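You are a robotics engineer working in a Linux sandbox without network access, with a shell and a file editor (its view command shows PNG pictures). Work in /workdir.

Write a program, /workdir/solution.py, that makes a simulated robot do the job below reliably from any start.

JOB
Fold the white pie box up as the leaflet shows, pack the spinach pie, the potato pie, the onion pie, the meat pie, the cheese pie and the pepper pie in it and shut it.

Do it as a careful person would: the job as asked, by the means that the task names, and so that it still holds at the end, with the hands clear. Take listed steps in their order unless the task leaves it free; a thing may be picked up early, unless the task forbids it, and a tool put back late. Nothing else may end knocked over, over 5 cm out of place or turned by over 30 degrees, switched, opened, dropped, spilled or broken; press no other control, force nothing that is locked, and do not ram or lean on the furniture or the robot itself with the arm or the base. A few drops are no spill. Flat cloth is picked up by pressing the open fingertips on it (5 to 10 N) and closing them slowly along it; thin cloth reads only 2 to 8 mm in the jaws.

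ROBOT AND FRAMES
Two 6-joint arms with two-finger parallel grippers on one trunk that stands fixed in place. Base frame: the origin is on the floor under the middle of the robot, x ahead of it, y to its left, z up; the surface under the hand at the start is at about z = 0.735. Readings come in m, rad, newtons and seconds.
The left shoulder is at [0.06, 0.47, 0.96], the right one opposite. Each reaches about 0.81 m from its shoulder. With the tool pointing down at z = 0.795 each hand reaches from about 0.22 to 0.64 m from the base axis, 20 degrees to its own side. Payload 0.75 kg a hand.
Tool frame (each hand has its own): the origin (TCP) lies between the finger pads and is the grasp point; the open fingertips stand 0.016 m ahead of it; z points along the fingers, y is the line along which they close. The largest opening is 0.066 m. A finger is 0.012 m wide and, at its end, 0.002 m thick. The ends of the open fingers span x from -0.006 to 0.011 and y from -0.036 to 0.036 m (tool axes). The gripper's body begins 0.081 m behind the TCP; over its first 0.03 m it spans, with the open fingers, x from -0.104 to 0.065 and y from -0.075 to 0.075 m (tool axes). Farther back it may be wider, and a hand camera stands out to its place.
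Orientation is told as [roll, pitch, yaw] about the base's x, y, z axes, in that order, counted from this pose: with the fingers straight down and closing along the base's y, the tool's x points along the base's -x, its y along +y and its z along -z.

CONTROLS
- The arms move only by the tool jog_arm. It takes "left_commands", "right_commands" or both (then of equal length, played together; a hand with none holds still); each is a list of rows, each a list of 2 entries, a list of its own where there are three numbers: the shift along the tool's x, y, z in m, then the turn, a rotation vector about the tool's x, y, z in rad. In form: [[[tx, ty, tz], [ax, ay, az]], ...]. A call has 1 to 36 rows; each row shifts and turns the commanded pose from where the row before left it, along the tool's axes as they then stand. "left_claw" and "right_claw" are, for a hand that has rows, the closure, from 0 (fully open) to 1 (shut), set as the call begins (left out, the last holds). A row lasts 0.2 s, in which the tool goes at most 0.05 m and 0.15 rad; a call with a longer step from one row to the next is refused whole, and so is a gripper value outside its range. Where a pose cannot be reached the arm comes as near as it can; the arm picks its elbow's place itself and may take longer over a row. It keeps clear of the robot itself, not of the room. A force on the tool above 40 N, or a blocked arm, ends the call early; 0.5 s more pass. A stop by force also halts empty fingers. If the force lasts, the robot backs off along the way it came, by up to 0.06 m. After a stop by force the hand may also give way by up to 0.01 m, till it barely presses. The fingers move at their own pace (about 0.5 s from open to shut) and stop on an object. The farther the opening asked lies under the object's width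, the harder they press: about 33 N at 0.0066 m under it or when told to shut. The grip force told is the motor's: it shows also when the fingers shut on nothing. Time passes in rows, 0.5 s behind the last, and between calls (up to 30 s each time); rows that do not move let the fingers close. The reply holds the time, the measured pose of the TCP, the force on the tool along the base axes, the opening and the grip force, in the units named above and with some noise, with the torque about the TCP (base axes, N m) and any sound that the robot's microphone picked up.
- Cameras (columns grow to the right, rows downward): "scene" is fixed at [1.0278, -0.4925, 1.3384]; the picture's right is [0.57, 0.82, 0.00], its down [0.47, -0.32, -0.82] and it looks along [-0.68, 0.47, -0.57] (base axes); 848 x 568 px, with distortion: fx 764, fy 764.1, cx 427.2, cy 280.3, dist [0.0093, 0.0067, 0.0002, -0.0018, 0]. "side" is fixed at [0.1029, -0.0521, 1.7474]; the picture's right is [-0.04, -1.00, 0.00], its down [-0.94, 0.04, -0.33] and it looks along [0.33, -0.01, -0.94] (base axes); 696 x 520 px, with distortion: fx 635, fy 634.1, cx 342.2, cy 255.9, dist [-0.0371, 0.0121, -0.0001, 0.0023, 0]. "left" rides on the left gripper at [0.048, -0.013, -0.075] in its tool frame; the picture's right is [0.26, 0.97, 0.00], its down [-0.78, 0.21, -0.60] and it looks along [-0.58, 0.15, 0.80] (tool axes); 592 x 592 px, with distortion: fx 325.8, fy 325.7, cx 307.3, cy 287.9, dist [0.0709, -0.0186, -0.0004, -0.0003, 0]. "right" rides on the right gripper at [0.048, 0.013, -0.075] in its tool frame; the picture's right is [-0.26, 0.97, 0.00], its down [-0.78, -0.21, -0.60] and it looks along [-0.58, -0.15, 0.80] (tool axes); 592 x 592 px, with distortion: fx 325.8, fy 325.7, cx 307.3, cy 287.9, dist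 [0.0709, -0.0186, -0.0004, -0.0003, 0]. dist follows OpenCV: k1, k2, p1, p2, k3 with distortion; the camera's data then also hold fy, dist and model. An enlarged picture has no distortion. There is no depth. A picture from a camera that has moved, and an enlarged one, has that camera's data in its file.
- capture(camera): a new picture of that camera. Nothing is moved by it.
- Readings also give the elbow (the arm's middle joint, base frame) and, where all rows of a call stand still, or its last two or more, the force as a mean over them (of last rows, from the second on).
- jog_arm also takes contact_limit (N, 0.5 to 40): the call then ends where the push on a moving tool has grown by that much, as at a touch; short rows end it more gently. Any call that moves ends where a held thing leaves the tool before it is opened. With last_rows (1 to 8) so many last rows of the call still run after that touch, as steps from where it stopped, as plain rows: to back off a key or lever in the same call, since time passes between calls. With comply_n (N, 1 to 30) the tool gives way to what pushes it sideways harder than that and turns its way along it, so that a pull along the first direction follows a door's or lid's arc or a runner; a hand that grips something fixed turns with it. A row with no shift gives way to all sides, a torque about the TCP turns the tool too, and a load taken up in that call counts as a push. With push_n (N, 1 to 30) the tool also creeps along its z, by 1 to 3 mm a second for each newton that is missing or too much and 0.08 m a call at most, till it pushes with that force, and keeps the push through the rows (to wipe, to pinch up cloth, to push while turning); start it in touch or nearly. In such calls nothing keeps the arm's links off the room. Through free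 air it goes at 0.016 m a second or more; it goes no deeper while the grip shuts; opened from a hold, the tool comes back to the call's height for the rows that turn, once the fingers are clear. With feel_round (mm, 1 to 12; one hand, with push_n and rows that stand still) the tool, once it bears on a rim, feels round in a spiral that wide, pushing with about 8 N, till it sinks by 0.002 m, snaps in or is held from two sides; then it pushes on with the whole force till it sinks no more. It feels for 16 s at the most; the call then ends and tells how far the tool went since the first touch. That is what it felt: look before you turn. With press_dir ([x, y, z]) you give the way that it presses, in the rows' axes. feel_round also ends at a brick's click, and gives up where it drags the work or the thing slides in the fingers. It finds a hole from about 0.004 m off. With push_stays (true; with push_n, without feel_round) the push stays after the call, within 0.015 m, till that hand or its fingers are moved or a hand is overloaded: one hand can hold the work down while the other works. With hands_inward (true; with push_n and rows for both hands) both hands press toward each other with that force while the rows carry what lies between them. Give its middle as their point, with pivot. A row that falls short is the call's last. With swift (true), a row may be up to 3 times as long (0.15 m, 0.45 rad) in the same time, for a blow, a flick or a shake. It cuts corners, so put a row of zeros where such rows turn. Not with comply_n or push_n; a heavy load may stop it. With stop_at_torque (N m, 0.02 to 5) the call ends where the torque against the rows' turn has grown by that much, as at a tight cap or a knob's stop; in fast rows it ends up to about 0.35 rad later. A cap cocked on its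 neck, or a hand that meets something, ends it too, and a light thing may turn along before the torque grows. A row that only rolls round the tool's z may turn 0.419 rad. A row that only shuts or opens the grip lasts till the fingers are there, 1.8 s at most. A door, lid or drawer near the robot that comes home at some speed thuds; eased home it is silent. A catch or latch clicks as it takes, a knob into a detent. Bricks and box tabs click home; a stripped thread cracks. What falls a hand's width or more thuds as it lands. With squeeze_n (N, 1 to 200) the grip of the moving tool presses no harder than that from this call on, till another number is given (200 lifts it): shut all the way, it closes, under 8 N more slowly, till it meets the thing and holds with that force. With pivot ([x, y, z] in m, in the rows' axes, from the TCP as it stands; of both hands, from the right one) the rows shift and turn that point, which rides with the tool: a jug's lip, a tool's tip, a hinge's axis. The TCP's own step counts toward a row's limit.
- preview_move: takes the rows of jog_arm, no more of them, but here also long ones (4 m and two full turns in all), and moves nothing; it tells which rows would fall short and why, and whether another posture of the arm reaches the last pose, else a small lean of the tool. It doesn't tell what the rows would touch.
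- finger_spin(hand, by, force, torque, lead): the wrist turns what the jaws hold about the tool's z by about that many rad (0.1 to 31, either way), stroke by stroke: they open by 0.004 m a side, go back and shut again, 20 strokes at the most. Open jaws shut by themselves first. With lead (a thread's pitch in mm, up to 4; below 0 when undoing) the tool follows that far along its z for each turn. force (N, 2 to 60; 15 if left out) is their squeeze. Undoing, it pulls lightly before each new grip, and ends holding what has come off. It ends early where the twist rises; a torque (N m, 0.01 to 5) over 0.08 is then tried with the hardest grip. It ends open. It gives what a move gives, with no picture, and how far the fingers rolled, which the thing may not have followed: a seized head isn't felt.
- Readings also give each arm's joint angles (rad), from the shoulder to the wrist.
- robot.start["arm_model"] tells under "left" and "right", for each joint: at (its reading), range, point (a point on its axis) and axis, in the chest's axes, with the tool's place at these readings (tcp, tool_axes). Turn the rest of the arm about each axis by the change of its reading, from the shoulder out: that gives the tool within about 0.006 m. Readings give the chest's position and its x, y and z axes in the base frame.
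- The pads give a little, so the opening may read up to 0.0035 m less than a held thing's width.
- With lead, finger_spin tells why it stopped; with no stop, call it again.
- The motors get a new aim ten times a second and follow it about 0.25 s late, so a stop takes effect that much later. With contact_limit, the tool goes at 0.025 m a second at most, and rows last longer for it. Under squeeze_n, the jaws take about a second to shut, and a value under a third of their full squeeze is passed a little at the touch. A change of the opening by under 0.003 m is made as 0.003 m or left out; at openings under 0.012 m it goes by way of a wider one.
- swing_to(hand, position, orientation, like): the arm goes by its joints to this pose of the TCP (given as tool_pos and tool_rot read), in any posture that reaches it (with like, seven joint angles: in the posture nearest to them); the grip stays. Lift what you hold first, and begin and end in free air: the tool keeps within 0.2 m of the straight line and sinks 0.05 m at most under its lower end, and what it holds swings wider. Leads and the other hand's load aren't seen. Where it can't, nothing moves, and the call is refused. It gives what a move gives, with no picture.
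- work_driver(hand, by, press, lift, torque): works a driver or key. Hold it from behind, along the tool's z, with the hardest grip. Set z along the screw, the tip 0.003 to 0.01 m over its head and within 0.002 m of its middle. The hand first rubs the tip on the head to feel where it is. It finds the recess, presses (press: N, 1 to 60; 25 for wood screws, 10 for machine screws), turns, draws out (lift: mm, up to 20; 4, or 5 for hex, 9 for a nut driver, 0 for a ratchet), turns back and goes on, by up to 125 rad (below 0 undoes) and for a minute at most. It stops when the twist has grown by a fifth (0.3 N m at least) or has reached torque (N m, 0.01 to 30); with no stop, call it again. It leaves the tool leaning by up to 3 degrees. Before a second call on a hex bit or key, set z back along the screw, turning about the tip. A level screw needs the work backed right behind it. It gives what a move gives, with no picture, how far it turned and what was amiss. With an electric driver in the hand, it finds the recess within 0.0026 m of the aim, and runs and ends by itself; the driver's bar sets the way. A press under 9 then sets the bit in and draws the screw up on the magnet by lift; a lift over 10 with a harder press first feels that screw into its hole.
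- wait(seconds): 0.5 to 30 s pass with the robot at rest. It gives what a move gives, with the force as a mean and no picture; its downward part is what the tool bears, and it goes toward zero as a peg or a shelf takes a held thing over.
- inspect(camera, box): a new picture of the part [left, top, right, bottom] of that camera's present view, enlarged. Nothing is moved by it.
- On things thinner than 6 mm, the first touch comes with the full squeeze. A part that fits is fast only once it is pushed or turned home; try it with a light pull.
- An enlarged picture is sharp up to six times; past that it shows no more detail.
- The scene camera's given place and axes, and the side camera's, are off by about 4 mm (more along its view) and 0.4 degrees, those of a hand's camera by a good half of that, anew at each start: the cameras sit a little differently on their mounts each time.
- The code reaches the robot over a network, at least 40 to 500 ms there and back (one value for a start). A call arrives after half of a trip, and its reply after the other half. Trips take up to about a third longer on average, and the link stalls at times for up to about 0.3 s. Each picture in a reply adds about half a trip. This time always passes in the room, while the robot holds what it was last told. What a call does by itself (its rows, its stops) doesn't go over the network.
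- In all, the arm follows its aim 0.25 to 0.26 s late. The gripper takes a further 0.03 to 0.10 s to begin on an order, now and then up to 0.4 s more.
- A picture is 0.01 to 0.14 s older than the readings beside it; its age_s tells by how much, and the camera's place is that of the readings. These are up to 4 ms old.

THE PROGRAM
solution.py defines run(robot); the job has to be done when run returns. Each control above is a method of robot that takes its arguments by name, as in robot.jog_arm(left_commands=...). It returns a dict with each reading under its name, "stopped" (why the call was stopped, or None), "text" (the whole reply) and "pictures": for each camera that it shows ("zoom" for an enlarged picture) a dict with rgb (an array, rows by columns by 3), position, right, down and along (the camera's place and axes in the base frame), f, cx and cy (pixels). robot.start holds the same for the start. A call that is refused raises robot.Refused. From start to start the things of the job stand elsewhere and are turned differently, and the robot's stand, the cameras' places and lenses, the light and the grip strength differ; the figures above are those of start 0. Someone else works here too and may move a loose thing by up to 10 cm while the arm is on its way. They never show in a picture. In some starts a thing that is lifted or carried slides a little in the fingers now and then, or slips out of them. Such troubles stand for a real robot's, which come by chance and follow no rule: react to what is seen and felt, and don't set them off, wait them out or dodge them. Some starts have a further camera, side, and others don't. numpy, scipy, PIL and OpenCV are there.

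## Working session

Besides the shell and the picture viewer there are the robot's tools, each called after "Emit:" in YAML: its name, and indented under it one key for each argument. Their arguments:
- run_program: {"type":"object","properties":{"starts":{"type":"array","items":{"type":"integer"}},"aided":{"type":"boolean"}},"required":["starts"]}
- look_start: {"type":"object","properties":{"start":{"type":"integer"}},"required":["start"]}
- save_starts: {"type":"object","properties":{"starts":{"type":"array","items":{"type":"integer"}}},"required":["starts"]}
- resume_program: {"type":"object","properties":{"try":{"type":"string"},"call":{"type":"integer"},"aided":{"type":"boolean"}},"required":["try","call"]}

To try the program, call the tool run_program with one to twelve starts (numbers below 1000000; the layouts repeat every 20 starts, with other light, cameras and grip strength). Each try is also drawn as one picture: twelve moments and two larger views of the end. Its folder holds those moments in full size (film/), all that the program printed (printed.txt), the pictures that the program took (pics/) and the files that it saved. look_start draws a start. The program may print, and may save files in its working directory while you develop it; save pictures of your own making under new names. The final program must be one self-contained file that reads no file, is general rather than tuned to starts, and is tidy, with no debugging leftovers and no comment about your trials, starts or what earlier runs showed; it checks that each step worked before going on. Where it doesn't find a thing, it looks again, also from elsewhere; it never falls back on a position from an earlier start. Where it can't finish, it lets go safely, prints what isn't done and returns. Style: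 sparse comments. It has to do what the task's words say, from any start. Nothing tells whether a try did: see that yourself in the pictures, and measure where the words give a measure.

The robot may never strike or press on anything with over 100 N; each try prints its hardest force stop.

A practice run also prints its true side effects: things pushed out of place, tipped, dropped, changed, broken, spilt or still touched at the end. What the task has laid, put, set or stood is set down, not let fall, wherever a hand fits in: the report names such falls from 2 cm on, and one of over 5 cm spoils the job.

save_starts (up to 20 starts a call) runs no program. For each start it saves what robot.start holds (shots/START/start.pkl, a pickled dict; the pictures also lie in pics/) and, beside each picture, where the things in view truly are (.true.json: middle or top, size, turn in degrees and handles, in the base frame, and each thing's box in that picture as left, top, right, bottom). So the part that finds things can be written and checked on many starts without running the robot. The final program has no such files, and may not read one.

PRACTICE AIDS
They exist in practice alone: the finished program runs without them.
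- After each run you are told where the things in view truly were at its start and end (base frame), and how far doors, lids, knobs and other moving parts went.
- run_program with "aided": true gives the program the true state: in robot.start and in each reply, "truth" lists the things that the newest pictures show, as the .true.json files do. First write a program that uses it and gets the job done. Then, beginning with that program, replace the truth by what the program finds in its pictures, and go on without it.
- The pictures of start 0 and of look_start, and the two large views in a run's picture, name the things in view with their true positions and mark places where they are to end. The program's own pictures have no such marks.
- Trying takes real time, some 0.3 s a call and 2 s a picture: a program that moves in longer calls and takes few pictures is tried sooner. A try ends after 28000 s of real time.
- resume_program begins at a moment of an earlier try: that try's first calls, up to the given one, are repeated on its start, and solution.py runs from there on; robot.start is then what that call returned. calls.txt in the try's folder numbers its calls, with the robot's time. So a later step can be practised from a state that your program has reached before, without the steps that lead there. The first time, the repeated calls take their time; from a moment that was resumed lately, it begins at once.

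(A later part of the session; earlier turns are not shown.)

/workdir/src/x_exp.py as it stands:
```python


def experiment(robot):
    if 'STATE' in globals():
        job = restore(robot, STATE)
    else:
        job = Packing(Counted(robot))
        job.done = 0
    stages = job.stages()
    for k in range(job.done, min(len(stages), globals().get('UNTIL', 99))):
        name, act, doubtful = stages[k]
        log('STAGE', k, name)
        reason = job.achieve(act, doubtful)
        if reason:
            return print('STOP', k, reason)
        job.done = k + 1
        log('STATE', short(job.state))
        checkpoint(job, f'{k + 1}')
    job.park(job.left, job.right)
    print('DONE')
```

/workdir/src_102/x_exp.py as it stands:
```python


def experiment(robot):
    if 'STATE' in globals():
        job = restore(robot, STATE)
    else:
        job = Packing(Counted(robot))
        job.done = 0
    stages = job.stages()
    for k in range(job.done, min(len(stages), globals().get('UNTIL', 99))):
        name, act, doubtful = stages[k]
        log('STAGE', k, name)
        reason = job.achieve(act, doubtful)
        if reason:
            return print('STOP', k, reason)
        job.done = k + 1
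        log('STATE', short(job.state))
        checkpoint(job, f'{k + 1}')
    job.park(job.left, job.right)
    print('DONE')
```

```bash
cd /workdir && for s in 200 206 210; do echo == $s; grep 'close\|TROUBLE' runs/102_start$s/log.txt | cut -c1-200; done; cat final.sh; cat build.sh; wc -l src/*
```

```text
== 200
pies 370 close 85 8 spi(0.73 395,-242 e5,-5)
pies 372 close 85 8 spi(0.73 396,-242 e6,-5)
pies 397 close 95 26 pot(0.68 475,-235 e6,-3)
pies 399 close 100 26 pot(0.61 475,-232 e6,-0)
pies 422 close 45 8 oni(0.90 556,-232 e7,-5)
pies 424 close 45 8 oni(0.90 557,-231 e8,-4)
pies 446 close 90 8 mea(0.93 400,-321 e2,-4)
pies 448 close 90 8 spi(0.00 390,-332 e-88,-20 IS cheese)
TROUBLE a pie is not where it was
pies 462 close 80 8 mea(0.97 427,-244 e3,-4)
pies 464 close 85 8 mea(0.97 426,-243 e2,-3)
pies 489 close 95 8 che(0.93 480,-315 e2,-3)
pies 491 close 95 8 che(0.90 481,-314 e3,-2)
pies 513 close 105 8 pep(0.89 560,-310 e2,-4)
pies 515 close 105 8 pep(0.87 560,-309 e2,-3)
== 206
pies 387 close 85 8 spi(0.73 336,-210 e7,-2)
pies 389 close 85 8 spi(0.73 335,-209 e6,-1)
pies 413 close 95 26 pot(0.68 416,-204 e7,1)
pies 415 close 100 26 pot(0.65 415,-203 e6,2)
pies 437 close 100 8 oni(0.91 496,-202 e7,-1)
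pies 439 close 105 8 oni(0.86 496,-201 e7,-0)
pies 461 close 90 8 mea(0.91 340,-288 e4,-0)
pies 463 close 90 8 spi(0.00 328,-300 e-88,-16 IS cheese)
TROUBLE a pie is not where it was
pies 479 close 85 8 mea(0.96 391,-217 e4,-1)
pies 481 close 85 8 mea(0.95 391,-216 e4,-0)
pies 505 close 95 8 che(0.92 419,-284 e3,-0)
pies 507 close 95 8 che(0.91 420,-284 e4,-0)
pies 530 close 105 8 pep(0.93 499,-281 e3,-1)
pies 532 close 105 8 pep(0.91 499,-280 e3,-0)
TROUBLE the lid does not stay down
== 210
pies 387 close 80 8 spi(0.68 348,-232 e17,-0)
pies 389 close 80 8 spi(0.69 348,-233 e17,-1)
pies 414 close 90 26 pot(0.60 427,-236 e16,3)
pies 416 close 95 26 spi(0.04 415,-241 e34,-10 IS potato)
TROUBLE a pie is not where it was
pies 432 close 85 26 pot(0.60 399,-229 e18,2)
pies 434 close 90 26 pot(0.59 398,-227 e17,4)
pies 456 close 95 8 oni(0.89 508,-244 e17,2)
pies 458 close 100 8 oni(0.88 507,-244 e16,2)
pies 480 close 80 8 mea(0.81 343,-311 e15,1)
pies 482 close 80 8 mea(0.80 343,-311 e15,1)
pies 506 close 85 8 che(0.90 423,-318 e15,1)
pies 508 close 90 8 che(0.85 423,-317 e15,2)
pies 533 close 5 8 pep(0.88 503,-325 e15,-0)
pies 535 close 10 8 pep(0.85 504,-324 e16,1)
#!/bin/bash
cd /workdir; cat src/[a-w]_*.py | grep -v '# dev$' > solution.py; python3 -m py_compile solution.py; wc solution.py
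#!/bin/bash
# build.sh [checkpoint.pkl]
cd /workdir; cat src/[a-w]_*.py src/x_dev.py > solution.py
if [ -n "$1" ]; then echo "STATE='$(base64 -w0 $1)'" >> solution.py; python3 -c "import pickle;print('call',pickle.load(open('$1','rb'))[0])"; fi
cat ${2:-src/x_exp.py} >> solution.py; python3 -m py_compile solution.py
   120 src/a_core.py
   154 src/b_box.py
   127 src/c_see.py
   216 src/c_track.py
   101 src/c_vpie.py
   246 src/d_arm.py
    63 src/e_cal.py
   277 src/f_job.py
   251 src/g_fold.py
   185 src/h_lid.py
   226 src/i_pack.py
   160 src/x_dev.py
    20 src/x_exp.py
  2146 total
```

```bash
cd /workdir && diff -rq src src_102; ls -d runs/102_*
```

```text
runs/102_start200
runs/102_start201
runs/102_start202
runs/102_start203
runs/102_start204
runs/102_start205
runs/102_start206
runs/102_start207
runs/102_start208
runs/102_start209
runs/102_start210
runs/102_start211
```

View /workdir/runs/102_start203/film.png

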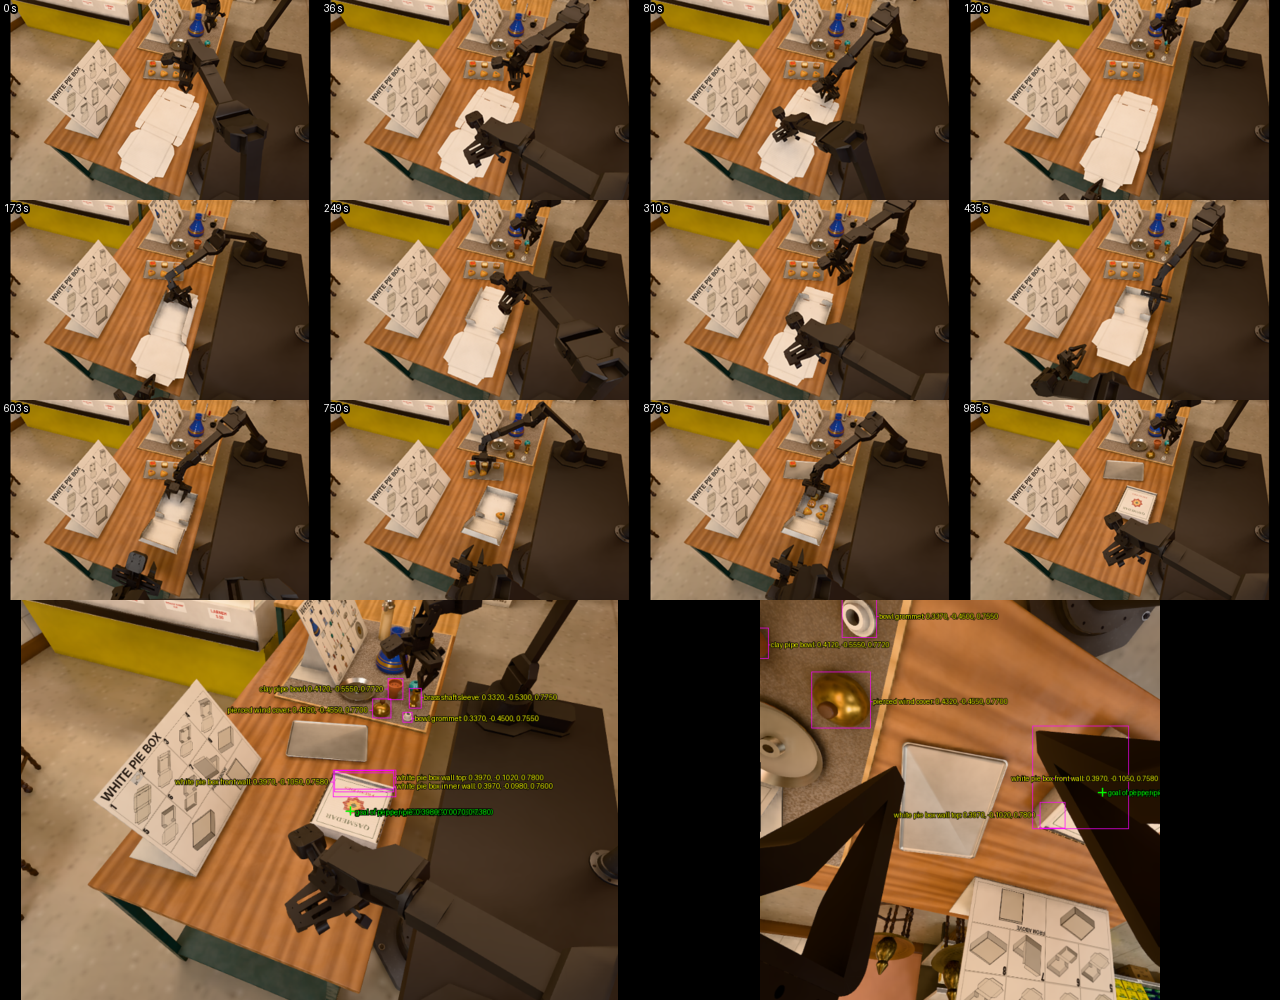

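```bash
cd /workdir && ./final.sh && sed -n 1,500p solution.py
```

```text
 1934 11700 96078 solution.py
import re
from collections import namedtuple
from contextlib import suppress
from copy import copy
from itertools import product

import numpy as np
import cv2
from scipy.optimize import least_squares
from scipy.spatial.transform import Rotation as Rot

DOWN = np.diag([-1.0, 1.0, -1.0])
TIP = 0.016
EX, EY, EZ = np.eye(3)
COMPASS = np.array([[np.cos(a), np.sin(a)] for a in np.radians(np.arange(0, 360, 7.5))])


def rotv(v):
    return cv2.Rodrigues(np.asarray(v, float))[0]


def logr(R):
    return Rot.from_matrix(R).as_rotvec()


def unit(v):
    v = np.asarray(v, float)
    return v / np.linalg.norm(v)


def pose(p, R=np.eye(3)):
    T = np.eye(4)
    T[:3, :3], T[:3, 3] = R, p
    return T


def inv(T):
    return pose(-T[:3, :3].T @ T[:3, 3], T[:3, :3].T)


def apply(T, P):
    return np.asarray(P, float) @ T[:3, :3].T + T[:3, 3]


def turn_about(point, axis, angle):
    R = rotv(np.asarray(axis, float) * angle)
    return pose(point - R @ point, R)


def up(T, height):
    return pose(EZ * height) @ T


def back(T, distance):
    return T @ pose(-EZ * distance)


def blend(A, B, s):
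    return pose(A[:3, 3] + s * (B[:3, 3] - A[:3, 3]), A[:3, :3] @ rotv(s * logr(A[:3, :3].T @ B[:3, :3])))


def line(A, B, step=0.03, turn=0.12):
    n = max(np.linalg.norm(B[:3, 3] - A[:3, 3]) / step, np.linalg.norm(logr(A[:3, :3].T @ B[:3, :3])) / turn)
    n = max(1, int(np.ceil(n - 1e-9)))
    return [blend(A, B, (i + 1) / n) for i in range(n)]


def grid(centre, half, cell):
    steps = np.arange(-half, half + cell / 2, cell)
    return np.stack(np.meshgrid(steps, steps), -1) + centre


def apart(A, B):
    return np.linalg.norm(A[:3, 3] - B[:3, 3])


def aim(heading, lean, roll=0.0):
    """Tool axes: fingers lean from straight down toward the heading; the camera is below them at roll 0."""
    h, l, r = np.radians([heading, lean, roll])
    return rotv(EZ * h) @ rotv(-EY * l) @ DOWN @ rotv(EZ * r)


class Chain:
    """Kinematics of one arm from the robot's own description."""

    def __init__(self, model, chest):
        keep = [0, 1, 3, 4, 5, 6]
        self.keep = keep
        self.at = np.array(model['at'])[keep]
        self.range = np.array(model['range'])[keep]
        self.point = np.array(model['point'])[keep] + chest
        self.axis = np.array([unit(model['axis'][i]) for i in keep])
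        u, _, vt = np.linalg.svd(np.array(model['tool_axes']).T)
        self.home = pose(np.array(model['tcp']) + chest, u @ vt)

    def frames(self, q):
        T, pts, axes = np.eye(4), [], []
        for p, a, d in zip(self.point, self.axis, q - self.at):
            pts.append(apply(T, p))
            axes.append(T[:3, :3] @ a)
            T = T @ turn_about(p, a, d)
        return T @ self.home, np.array(pts), np.array(axes)

    def fk(self, q):
        return self.frames(q)[0]

    def jac(self, q):
        T, pts, axes = self.frames(q)
        return T, np.vstack([np.cross(axes, T[:3, 3] - pts).T, axes.T])

    def ik(self, goal, q):
        q = np.array(q, float)
        for _ in range(60):
            T, J = self.jac(q)
            e = np.r_[goal[:3, 3] - T[:3, 3], logr(goal[:3, :3] @ T[:3, :3].T)]
            if np.abs(e).max() < 1e-4:
                break
            d = J.T @ np.linalg.solve(J @ J.T + 1e-4 * np.eye(6), e)
            q = np.clip(q + d * min(1, 0.3 / np.abs(d).max()), *self.range.T)
        return q, np.abs(e).max()


# The blank, in mm: u across it, v along it toward the lid; the origin is in the middle of the floor panel.
CARD, TABLE = 0.003, 0.735


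def _mirror(points):
    return [(-u, v) for u, v in reversed(points)]


def _panels():
    def both(half):
        return half + _mirror(half)

    panels = {
        'floor': (None, None, both([(91.5, -96.5), (91.5, 96.5)])),
        'front': ('floor', ((0, -96.5), (-1, 0)), both([(92.7, -140.7), (92.7, -96.5)])),
        'top': ('front', ((0, -140.7), (-1, 0)), both([(88.6, -147.3), (89, -140.7)])),
        'inner': ('top', ((0, -147.3), (-1, 0)), both([(85.7, -187.3), (88.6, -147.3)])),
        'back': ('floor', ((0, 96.5), (1, 0)), both([(91.5, 96.5), (91.5, 139.7)])),
        'lid': ('back', ((0, 139.5), (1, 0)), both([(87.8, 139.7), (87.8, 322.4)])),
        'lip': ('lid', ((0, 321.5), (1, 0)), both([(82.1, 322.4), (70.8, 356.8)])),
    }
    for s in (1, -1):
        def side(points):
            return points if s > 0 else _mirror(points)
        panels['side', s] = ('floor', ((91.5 * s, 0), (0, -s)),
                             side([(91.5, -93.5), (134.6, -93.5), (134.6, 93.7), (91.5, 93.7)]))
        panels['ear', s] = (('side', s), ((0, -93.2), (-1, 0)),
                            side([(94.8, -149), (122.4, -149), (132.5, -129.5), (132.5, -93.5), (94.8, -93.5)]))
        panels['heel', s] = (('side', s), ((0, 93.2), (1, 0)),
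                             side([(94.6, 93.7), (132.5, 93.7), (132.5, 124), (122.4, 143.8), (94.6, 143.8)]))
        panels['wing', s] = ('lid', ((86.8 * s, 0), (0, -s)),
                             side([(87.8, 145.8), (96, 148.8), (104.5, 155.8), (113.2, 167.2), (121.9, 183), (121.9, 302.1),
                                   (87.8, 315.2)]))
    out = {}
    for name, (parent, hinge, outline) in panels.items():
        if hinge:
            hinge = (np.r_[hinge[0], 0] / 1000, np.r_[hinge[1], 0.0])
        out[name] = (parent, hinge, np.array(outline) / 1000)
    return out


PANELS = _panels()
SLOTS = [np.array([(a, -93), (a, -88.2), (b, -88.2), (b, -93)]) / 1000 for a, b in ((32.2, 68.5), (-68.5, -32.2))]
TABS = [np.array([(a, -187.3), (a + 1.5, -190.6), (b - 1.5, -190.6), (b, -187.3)]) / 1000
        for a, b in ((32.5, 68.5), (-68.5, -32.5))]


def panel_frames(angles):
    """Each panel's pose in the box frame for fold angles in degrees."""
    frames = {}
    for name, (parent, hinge, _) in PANELS.items():
        if parent is None:
            frames[name] = np.eye(4)
        else:
            frames[name] = frames[parent] @ turn_about(*hinge, np.radians(angles.get(name, 0.0)))
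    return frames


def _inside(outline, xy, margin=0.0):
    edge = np.roll(outline, -1, 0) - outline
    normal = np.c_[edge[:, 1], -edge[:, 0]] / np.linalg.norm(edge, axis=1)[:, None]
    return (xy @ normal.T - (outline * normal).sum(1) < margin).all(1)


def _free_edges(step=0.004):
    """Points along the cut edges of each panel, with their outward normals."""
    out = {}
    for name, (_, _, outline) in PANELS.items():
        loops = [outline] + (SLOTS if name == 'floor' else TABS if name == 'inner' else [])
        pts, normals = [], []
        for loop in loops:
            for a, b in zip(loop, np.roll(loop, -1, 0)):
                length = np.linalg.norm(b - a)
                n = int(round(length / step))
                for i in range(n):
                    pts.append(a + (b - a) * (i + 0.5) / n)
                    normals.append(np.array([b[1] - a[1], a[0] - b[0]]) / length)
        pts, normals = np.array(pts), np.array(normals)
        beyond = pts + 0.0004 * normals
        joined = np.any([_inside(p[2], beyond) for p in PANELS.values()] + [_inside(t, beyond) for t in TABS], 0)
        joined &= ~np.any([_inside(s[::-1], beyond) for s in SLOTS], 0)
        out[name] = (pts, normals, ~joined)
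    return out


EDGES = _free_edges()


class View:
    """One picture with its lens; T is the camera's pose as the robot gives it."""

    def __init__(self, picture):
        self.rgb = picture['rgb']
        axes = np.c_[picture['right'], picture['down'], picture['along']]
        u, _, vt = np.linalg.svd(axes)
        self.T = pose(picture['position'], u @ vt)
        self.f = np.array([picture['f'], picture.get('fy', picture['f'])])
        self.c = np.array([picture['cx'], picture['cy']])
        dist = picture.get('dist')
        self.dist = np.zeros(5) if dist is None else np.asarray(dist, float)
        self.size = np.array(self.rgb.shape[1::-1])

    def pixels(self, P):
        """Pixels of points given in the camera's frame."""
        z = np.maximum(P[..., 2], 1e-3)
        x, y = np.clip(P[..., 0] / z, -1.3, 1.3), np.clip(P[..., 1] / z, -1.3, 1.3)
        k1, k2, p1, p2, k3 = self.dist
        r2 = x * x + y * y
        g = 1 + r2 * (k1 + r2 * (k2 + r2 * k3))
        xd = x * g + 2 * p1 * x * y + p2 * (r2 + 2 * x * x)
        yd = y * g + p1 * (r2 + 2 * y * y) + 2 * p2 * x * y
        return np.stack([xd, yd], -1) * self.f + self.c

    def rays(self, px):
        K = np.array([[self.f[0], 0, self.c[0]], [0, self.f[1], self.c[1]], [0, 0, 1]])
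        xy = cv2.undistortPoints(np.asarray(px, float).reshape(-1, 1, 2), K, self.dist).reshape(-1, 2)
        return np.c_[xy, np.ones(len(xy))]

    def within(self, px, margin=2):
        return ((px >= margin) & (px <= self.size - 1 - margin)).all(-1)


def sample(image, px):
    px = px.astype(np.float32)
    flat = px.reshape(-1, px.shape[-2], 2)
    out = cv2.remap(image, flat[..., 0], flat[..., 1], cv2.INTER_LINEAR, borderMode=cv2.BORDER_REPLICATE)
    return out.reshape(px.shape[:-1] + image.shape[2:])


CORNERS = {name: np.array([[u, v, z] for u, v in outline for z in (-CARD / 2, CARD / 2)])
           for name, (_, _, outline) in PANELS.items()}


def placed(state):
    """Each panel's pose in the room, the box resting on the table.

    A state holds x and y in m and, in degrees, yaw, roll (far side up), pitch (front up) and the folds."""
    yaw, roll, pitch = np.radians([state.get(key, 0.0) for key in ('yaw', 'roll', 'pitch')])
    T = pose([state['x'], state['y'], 0], rotv(EZ * yaw) @ rotv(-EY * roll) @ rotv(-EX * pitch))
    frames = {name: T @ F for name, F in panel_frames(state).items()}
    lowest = min(apply(F, CORNERS[name])[:, 2].min() for name, F in frames.items())
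    return {name: pose(EZ * (TABLE - lowest + state.get('rise', 0.0))) @ F for name, F in frames.items()}


def between(a, b, s):
    return {**a, **{key: a.get(key, 0.0) + s * (value - a.get(key, 0.0)) for key, value in b.items()}}


def crease(name, along=0.0):
    """A frame on a panel's crease, in the panel's own: x runs to its free edge, z out of its inner face."""
    point, axis = PANELS[name][1]
    return pose(point + np.abs(axis) * along / 1000, np.c_[np.cross(-axis, EZ), -axis, EZ])


def edge_peaks(strength, steps):
    """Sub-pixel place and height of the strongest response in each row."""
    k = np.clip(strength.argmax(1), 1, strength.shape[1] - 2)
    i = np.arange(len(k))
    a, b, c = strength[i, k - 1], strength[i, k], strength[i, k + 1]
    shift = np.clip(0.5 * (a - c) / np.minimum(a - 2 * b + c, -1e-6), -1, 1)
    return steps[k] + shift * (steps[1] - steps[0]), b


def finger_edges(opening):
    """Points on the outline that the fingers show to their own camera, and the outline's direction there."""
    pts, along = [], []
    near, far = np.array([0.0079, opening / 2, TIP]), np.array([-0.0016, opening / 2, TIP])
    for s in (-1, 1):
        for start, way, spread, flip in ((near, -EX, np.linspace(0.0015, 0.008, 7), 1),
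                                         (far, np.array([-0.357, 0.096, -1]), np.linspace(0.002, 0.035, 12), 1),
                                         (near + 0.0031 * EY, np.array([0.201, 0.438, -1]),
                                          np.linspace(0.002, 0.025, 10), -1)):
            pts += [(start + way * t) * [1, s, 1] for t in spread]
            along += [way * [1, s, 1] * flip * s] * len(spread)
    return np.array(pts), np.array(along)


def fit_mount(views, mount, opening):
    """Corrects the camera's place on the hand by where the open fingers appear."""
    P, along = finger_edges(opening)
    X, t = inv(mount), np.zeros(3)
    images = [cv2.GaussianBlur(v.rgb[..., 0].astype(np.float32), (0, 0), 0.7) for v in views]
    for reach in (22, 14, 8, 4, 3):
        px = views[0].pixels(apply(X, P + t))
        d = views[0].pixels(apply(X, P + t + along * 0.0005)) - px
        n = np.c_[-d[:, 1], d[:, 0]] / np.linalg.norm(d, axis=1)[:, None]
        steps = np.arange(-reach - 1, reach + 1.1, 0.5)
        found = []
        for image in images:
            profile = np.minimum(sample(image, px[:, None] + steps[:, None] * n[:, None]), 200)
            rise = (profile[:, 4:] - profile[:, :-4]) * (profile[:, :-4].min(1, keepdims=True) < 80)
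            found.append(edge_peaks(rise * np.clip((130 - profile[:, :-4]) / 30, 0, 1), steps[2:-2]))

        def misfit(x):
            moved = ((views[0].pixels(apply(X, P + x)) - px) * n).sum(1)
            return np.r_[np.concatenate([(moved - at)[height > 20] for at, height in found]), x / 0.01]
        t = least_squares(misfit, t, loss='cauchy', f_scale=max(0.4, reach / 6), x_scale=0.001).x
    return pose(-t) @ mount


def card_votes(view, camera, P):
    """+1 where the points P look like white card, -1 where like wood, 0 where hidden or unseen."""
    Q = apply(inv(camera), P)
    px = view.pixels(Q)
    rgb = sample(cv2.GaussianBlur(view.rgb, (0, 0), 1), px).astype(np.float32) + 4
    vote = np.clip((0.72 - np.log(rgb[..., 0] / rgb[..., 2])) / 0.2, -1, 1)
    lit = np.where(vote > 0, np.clip((rgb[..., 1] - 85) / 30, 0, 1), np.clip((rgb[..., 0] - 65) / 25, 0, 1))
    return vote * lit * (view.within(px) & (Q[..., 2] > 0.03))


def find_blank(views):
    """Rough pose of the flat blank from (view, camera pose) pairs."""
    cell, half = 0.005, 80
    xs, ys = np.arange(-0.25, 1.1, cell), np.arange(-0.7, 0.85, cell)
    P = np.stack(list(np.meshgrid(xs, ys)) + [np.full((len(ys), len(xs)), TABLE + CARD)], -1)
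    votes = np.clip(sum(card_votes(v, T, P) for v, T in views), -1, 1).astype(np.float32)
    best = (-1.0, None)
    for yaw in np.radians(np.arange(-180, 180, 3)):
        R = rotv(EZ * yaw)[:2, :2]
        shape = np.zeros((2 * half + 1,) * 2, np.uint8)
        for _, _, outline in PANELS.values():
            cv2.fillConvexPoly(shape, np.round((outline @ R.T / cell + half) * 16).astype(np.int32), 1, shift=4)
        disc = cv2.getStructuringElement(cv2.MORPH_ELLIPSE, (11, 11))
        ring, core = cv2.dilate(shape, disc) - shape, cv2.erode(shape, disc)
        kernel = (shape - 0.7 * core - ring).astype(np.float32)
        _, score, _, (i, j) = cv2.minMaxLoc(cv2.matchTemplate(votes, kernel, cv2.TM_CCORR))
        score /= np.abs(kernel).sum()
        if score > best[0]:
            best = (score, pose([xs[i + half], ys[j + half], TABLE + CARD / 2], rotv(EZ * yaw)))
    return best[1]


FLAT_POINTS = np.vstack([np.c_[p[cut], np.full(cut.sum(), CARD / 2)] for p, _, cut in EDGES.values()])
FLAT_NORMALS = np.vstack([np.c_[n[cut], np.zeros(cut.sum())] for _, n, cut in EDGES.values()])


def image_normals(view, Q, along, outward):
    px = view.pixels(Q)
    d = view.pixels(Q + 0.0005 * along) - px
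    n = np.c_[d[:, 1], -d[:, 0]] / (np.linalg.norm(d, axis=1)[:, None] + 1e-9)
    return px, n * np.where(((view.pixels(Q + 0.0005 * outward) - px) * n).sum(1) < 0, -1, 1)[:, None]


def fit_flat(view, C):
    """Fits C, the flat blank's pose in the camera's frame, to its outline; also gives the matched edge points."""
    image = cv2.GaussianBlur(view.rgb.astype(np.float32), (0, 0), 0.7)
    for reach in (30, 20, 12, 8, 5, 4, 3):
        Q = apply(C, FLAT_POINTS)
        px, n = image_normals(view, Q, np.cross(EZ, FLAT_NORMALS) @ C[:3, :3].T, FLAT_NORMALS @ C[:3, :3].T)
        steps = np.arange(-reach - 3, reach + 3.1, 0.5)
        profile = sample(image, px[:, None] + steps[:, None] * n[:, None])
        beyond = profile[:, np.minimum(np.arange(len(steps) - 4) + 10, len(steps) - 1)]
        wood = (beyond[..., 0] > (55 if reach > 5 else 42)) & (beyond[..., 0] > 1.45 * beyond[..., 2])
        drop = (profile[:, :-4, 2] - profile[:, 4:, 2]) * (1 - 0.3 * np.abs(steps[2:-2]) / reach)
        at, height = edge_peaks(drop * (wood | (reach < 6) & (beyond[..., 0] > 60)), steps[2:-2])
        target = px + at[:, None] * n
        ok = (height > 22) & view.within(target, 4) & view.within(px, 4) & (Q[:, 2] > 0.03)
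        P, target, n = FLAT_POINTS[ok], target[ok], n[ok]

        def misfit(x):
            moved = view.pixels(apply(pose(x[:3], rotv(x[3:])) @ C, P))
            return np.r_[((moved - target) * n).sum(1), x[:3] * (reach * 100 if reach > 8 else 50), x[3:] * 10]
        fit = least_squares(misfit, np.zeros(6), loss='cauchy', f_scale=max(0.6, reach / 5),
                            x_scale=[0.001] * 3 + [0.005] * 3, max_nfev=15)
        C = pose(fit.x[:3], rotv(fit.x[3:])) @ C
    good = np.abs(fit.fun[:-6]) < 1.0
    return C, (P[good], target[good], n[good]), good.mean() if len(good) else 0.0


def table_edge(view, camera):
    """The y at which the table top ends on the left, or None."""
    xs, ys = np.arange(0.31, 0.56, 0.003), np.arange(0.25, 0.6, 0.001)
    Q = apply(inv(camera), np.stack(list(np.meshgrid(ys, xs))[::-1] + [np.full((len(xs), len(ys)), TABLE)], -1))
    px = view.pixels(Q)
    rgb = sample(cv2.GaussianBlur(view.rgb, (0, 0), 1), px).astype(np.float32) + 4
    woody, lit = np.log(rgb[..., 0] / rgb[..., 2]), view.within(px) & (rgb[..., 0] > 50)
    drop = np.clip(woody[:, :-6] - woody[:, 6:], 0, 1) * lit[:, :-6] * lit[:, 6:] * (woody[:, :-6] > 0.7)
    at, height = edge_peaks(np.sqrt(drop).mean(0)[None], ys[3:-3])
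    return at[0] if height[0] > 0.2 else None


def _prisms():
    """Each panel as planes (normals, offsets), and which of them are white rather than cut."""
    out = {}
    for name, (_, _, outline) in PANELS.items():
        edge = np.roll(outline, -1, 0) - outline
        sides = np.c_[edge[:, 1], -edge[:, 0]] / np.linalg.norm(edge, axis=1)[:, None]
        _, normals, cut = EDGES[name]
        white = [cut[normals @ n > 0.9999].mean() < 0.5 if (normals @ n > 0.9999).any() else False for n in sides]
        out[name] = (np.vstack([np.c_[sides, np.zeros(len(sides))], EZ, -EZ]),
                     np.r_[(outline * sides).sum(1), CARD / 2, CARD / 2], np.r_[white, True, True])
    return out


PRISMS = _prisms()
RIM_PANEL = np.concatenate([np.full(2 * len(p), k) for k, (p, _, _) in enumerate(EDGES.values())])
RIM_POINT = np.vstack([np.c_[p, np.full(len(p), z)] for p, _, _ in EDGES.values() for z in (-CARD / 2, CARD / 2)])
RIM_ALONG = np.vstack([np.c_[-n[:, 1], n[:, 0], np.zeros(len(n))] for _, n, _ in EDGES.values() for _ in range(2)])
POSE_KEYS = ('x', 'y', 'yaw', 'roll', 'pitch', 'rise')
FOLDS = [name for name in PANELS if name != 'floor']


def carried_by(name):
    """A panel and all that hang on it."""
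    return [name] + [child for other in FOLDS if PANELS[other][0] == name for child in carried_by(other)]


def rim_points(frames, index):
    F = np.array(list(frames.values()))[RIM_PANEL[index]]
    return np.einsum('nij,nj->ni', F[:, :3, :3], RIM_POINT[index]) + F[:, :3, 3]


def cast(frames, rays):
    """For rays from the frames' origin: how far each goes to the card, and whether it meets a white face."""
    depth, white = np.full(len(rays), np.inf), np.zeros(len(rays), bool)
    for name, F in frames.items():
        normals, offsets, faces = PRISMS[name]
        normals = normals @ F[:3, :3].T
        slope = normals @ rays.T + 1e-12
        t = (offsets + normals @ F[:3, 3])[:, None] / slope
        entries = np.where(slope < 0, t, -np.inf)
        entry = entries.max(0)
        hit = (entry > 0) & (entry < depth) & (entry < np.where(slope > 0, t, np.inf).min(0))
        depth[hit], white[hit] = entry[hit], faces[entries[:, hit].argmax(0)]
    return depth, white


class Sight:
    """A picture made ready for matching; slack is how far its camera may be off, in m and in rad."""

    def __init__(self, view, camera, slack):
        self.view, self.camera, self.slack = view, camera, np.repeat(slack, 3)
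        rgb = cv2.GaussianBlur(view.rgb.astype(np.float32), (0, 0), 0.9)
        self.whiteness = np.log(rgb[..., 2] + 8) - 0.5 * np.log(rgb[..., 0] + 8)
        dark = (rgb.max(2) < 0.31 * np.percentile(rgb[..., 0], 90)).astype(np.uint8)
        hands = cv2.dilate(cv2.morphologyEx(dark, cv2.MORPH_OPEN, np.ones((9, 9))), np.ones((9, 9)))
        self.clear = np.pad(1 - hands[4:-4, 4:-4], 4).astype(np.float32)

    def rims(self, frames, among=None):
        """Rim points with white card to one side only: their numbers, pixels, normals out of the white, and weights."""
        view, I = self.view, inv(self.camera)
        frames = {name: I @ F for name, F in frames.items()}
        index = np.arange(len(RIM_PANEL)) if among is None else among
        Q = rim_points(frames, index)
        along = np.einsum('nij,nj->ni', np.array(list(frames.values()))[RIM_PANEL[index], :3, :3], RIM_ALONG[index])
        keep = view.within(view.pixels(Q), -20) & (Q[:, 2] > 0.03)
        keep[keep] = cast(frames, Q[keep])[0] > 1 - 0.0008 / Q[keep, 2]
        index, Q, along = index[keep], Q[keep], along[keep]
        aside = np.cross(Q, along)
        aside *= (1.5 * Q[:, 2] / view.f[0] / (np.linalg.norm(aside, axis=1) + 1e-9))[:, None]
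        side = cast(frames, Q - aside)[1].astype(int) - cast(frames, Q + aside)[1]
        index, Q, along, aside = (a[side != 0] for a in (index, Q, along, aside * side[:, None]))
        px, n = image_normals(view, Q, along, aside / np.linalg.norm(aside, axis=1)[:, None])
        return index, px, n, np.minimum(np.linalg.norm(view.pixels(Q + 0.004 * along) - px, axis=1) / 4, 1)

    def profiles(self, px, n, reach):
        """Along each normal, pixel by pixel: by how much the whiteness drops, and whether the place is in view."""
        if not len(px):
            return np.zeros((2, 0, 2 * reach + 1))
        spots = px[:, None] + np.arange(-reach - 1.5, reach + 2)[:, None] * n[:, None]
        values = sample(self.whiteness, spots)
        clear = sample(self.clear, (spots[:, 1:-2] + spots[:, 2:-1]) / 2)
        return (values[:, :-3] - values[:, 3:]) * clear, clear

    def pixels(self, frames, index, nudge=np.zeros(6)):
        return self.view.pixels(apply(inv(self.camera @ pose(nudge[:3], rotv(nudge[3:]))), rim_points(frames, index)))

    def edges(self):
        """For twelve directions, how much each pixel speaks for an edge nearby that faces that way."""
        dx, dy = (cv2.Sobel(self.whiteness, cv2.CV_32F, *order, scale=-3 / 8) for order in ((1, 0), (0, 1)))
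        drops = [np.clip((dx * c + dy * s - 0.7 * np.abs(dy * c - dx * s)) / 0.15, 0, 1) for c, s in COMPASS[::4].astype(np.float32)]
        return np.array([(cv2.blur(cv2.dilate(drop, np.ones((7, 7))), (7, 7)) - 0.5) * self.clear for drop in drops])


def merit(drop, clear, blur):
    """How much each place of a profile speaks for an edge there or within blur pixels, and how much against."""
    strength = np.clip(drop / 0.2, 0, 1).astype(np.float32)
    if blur and len(strength):
```

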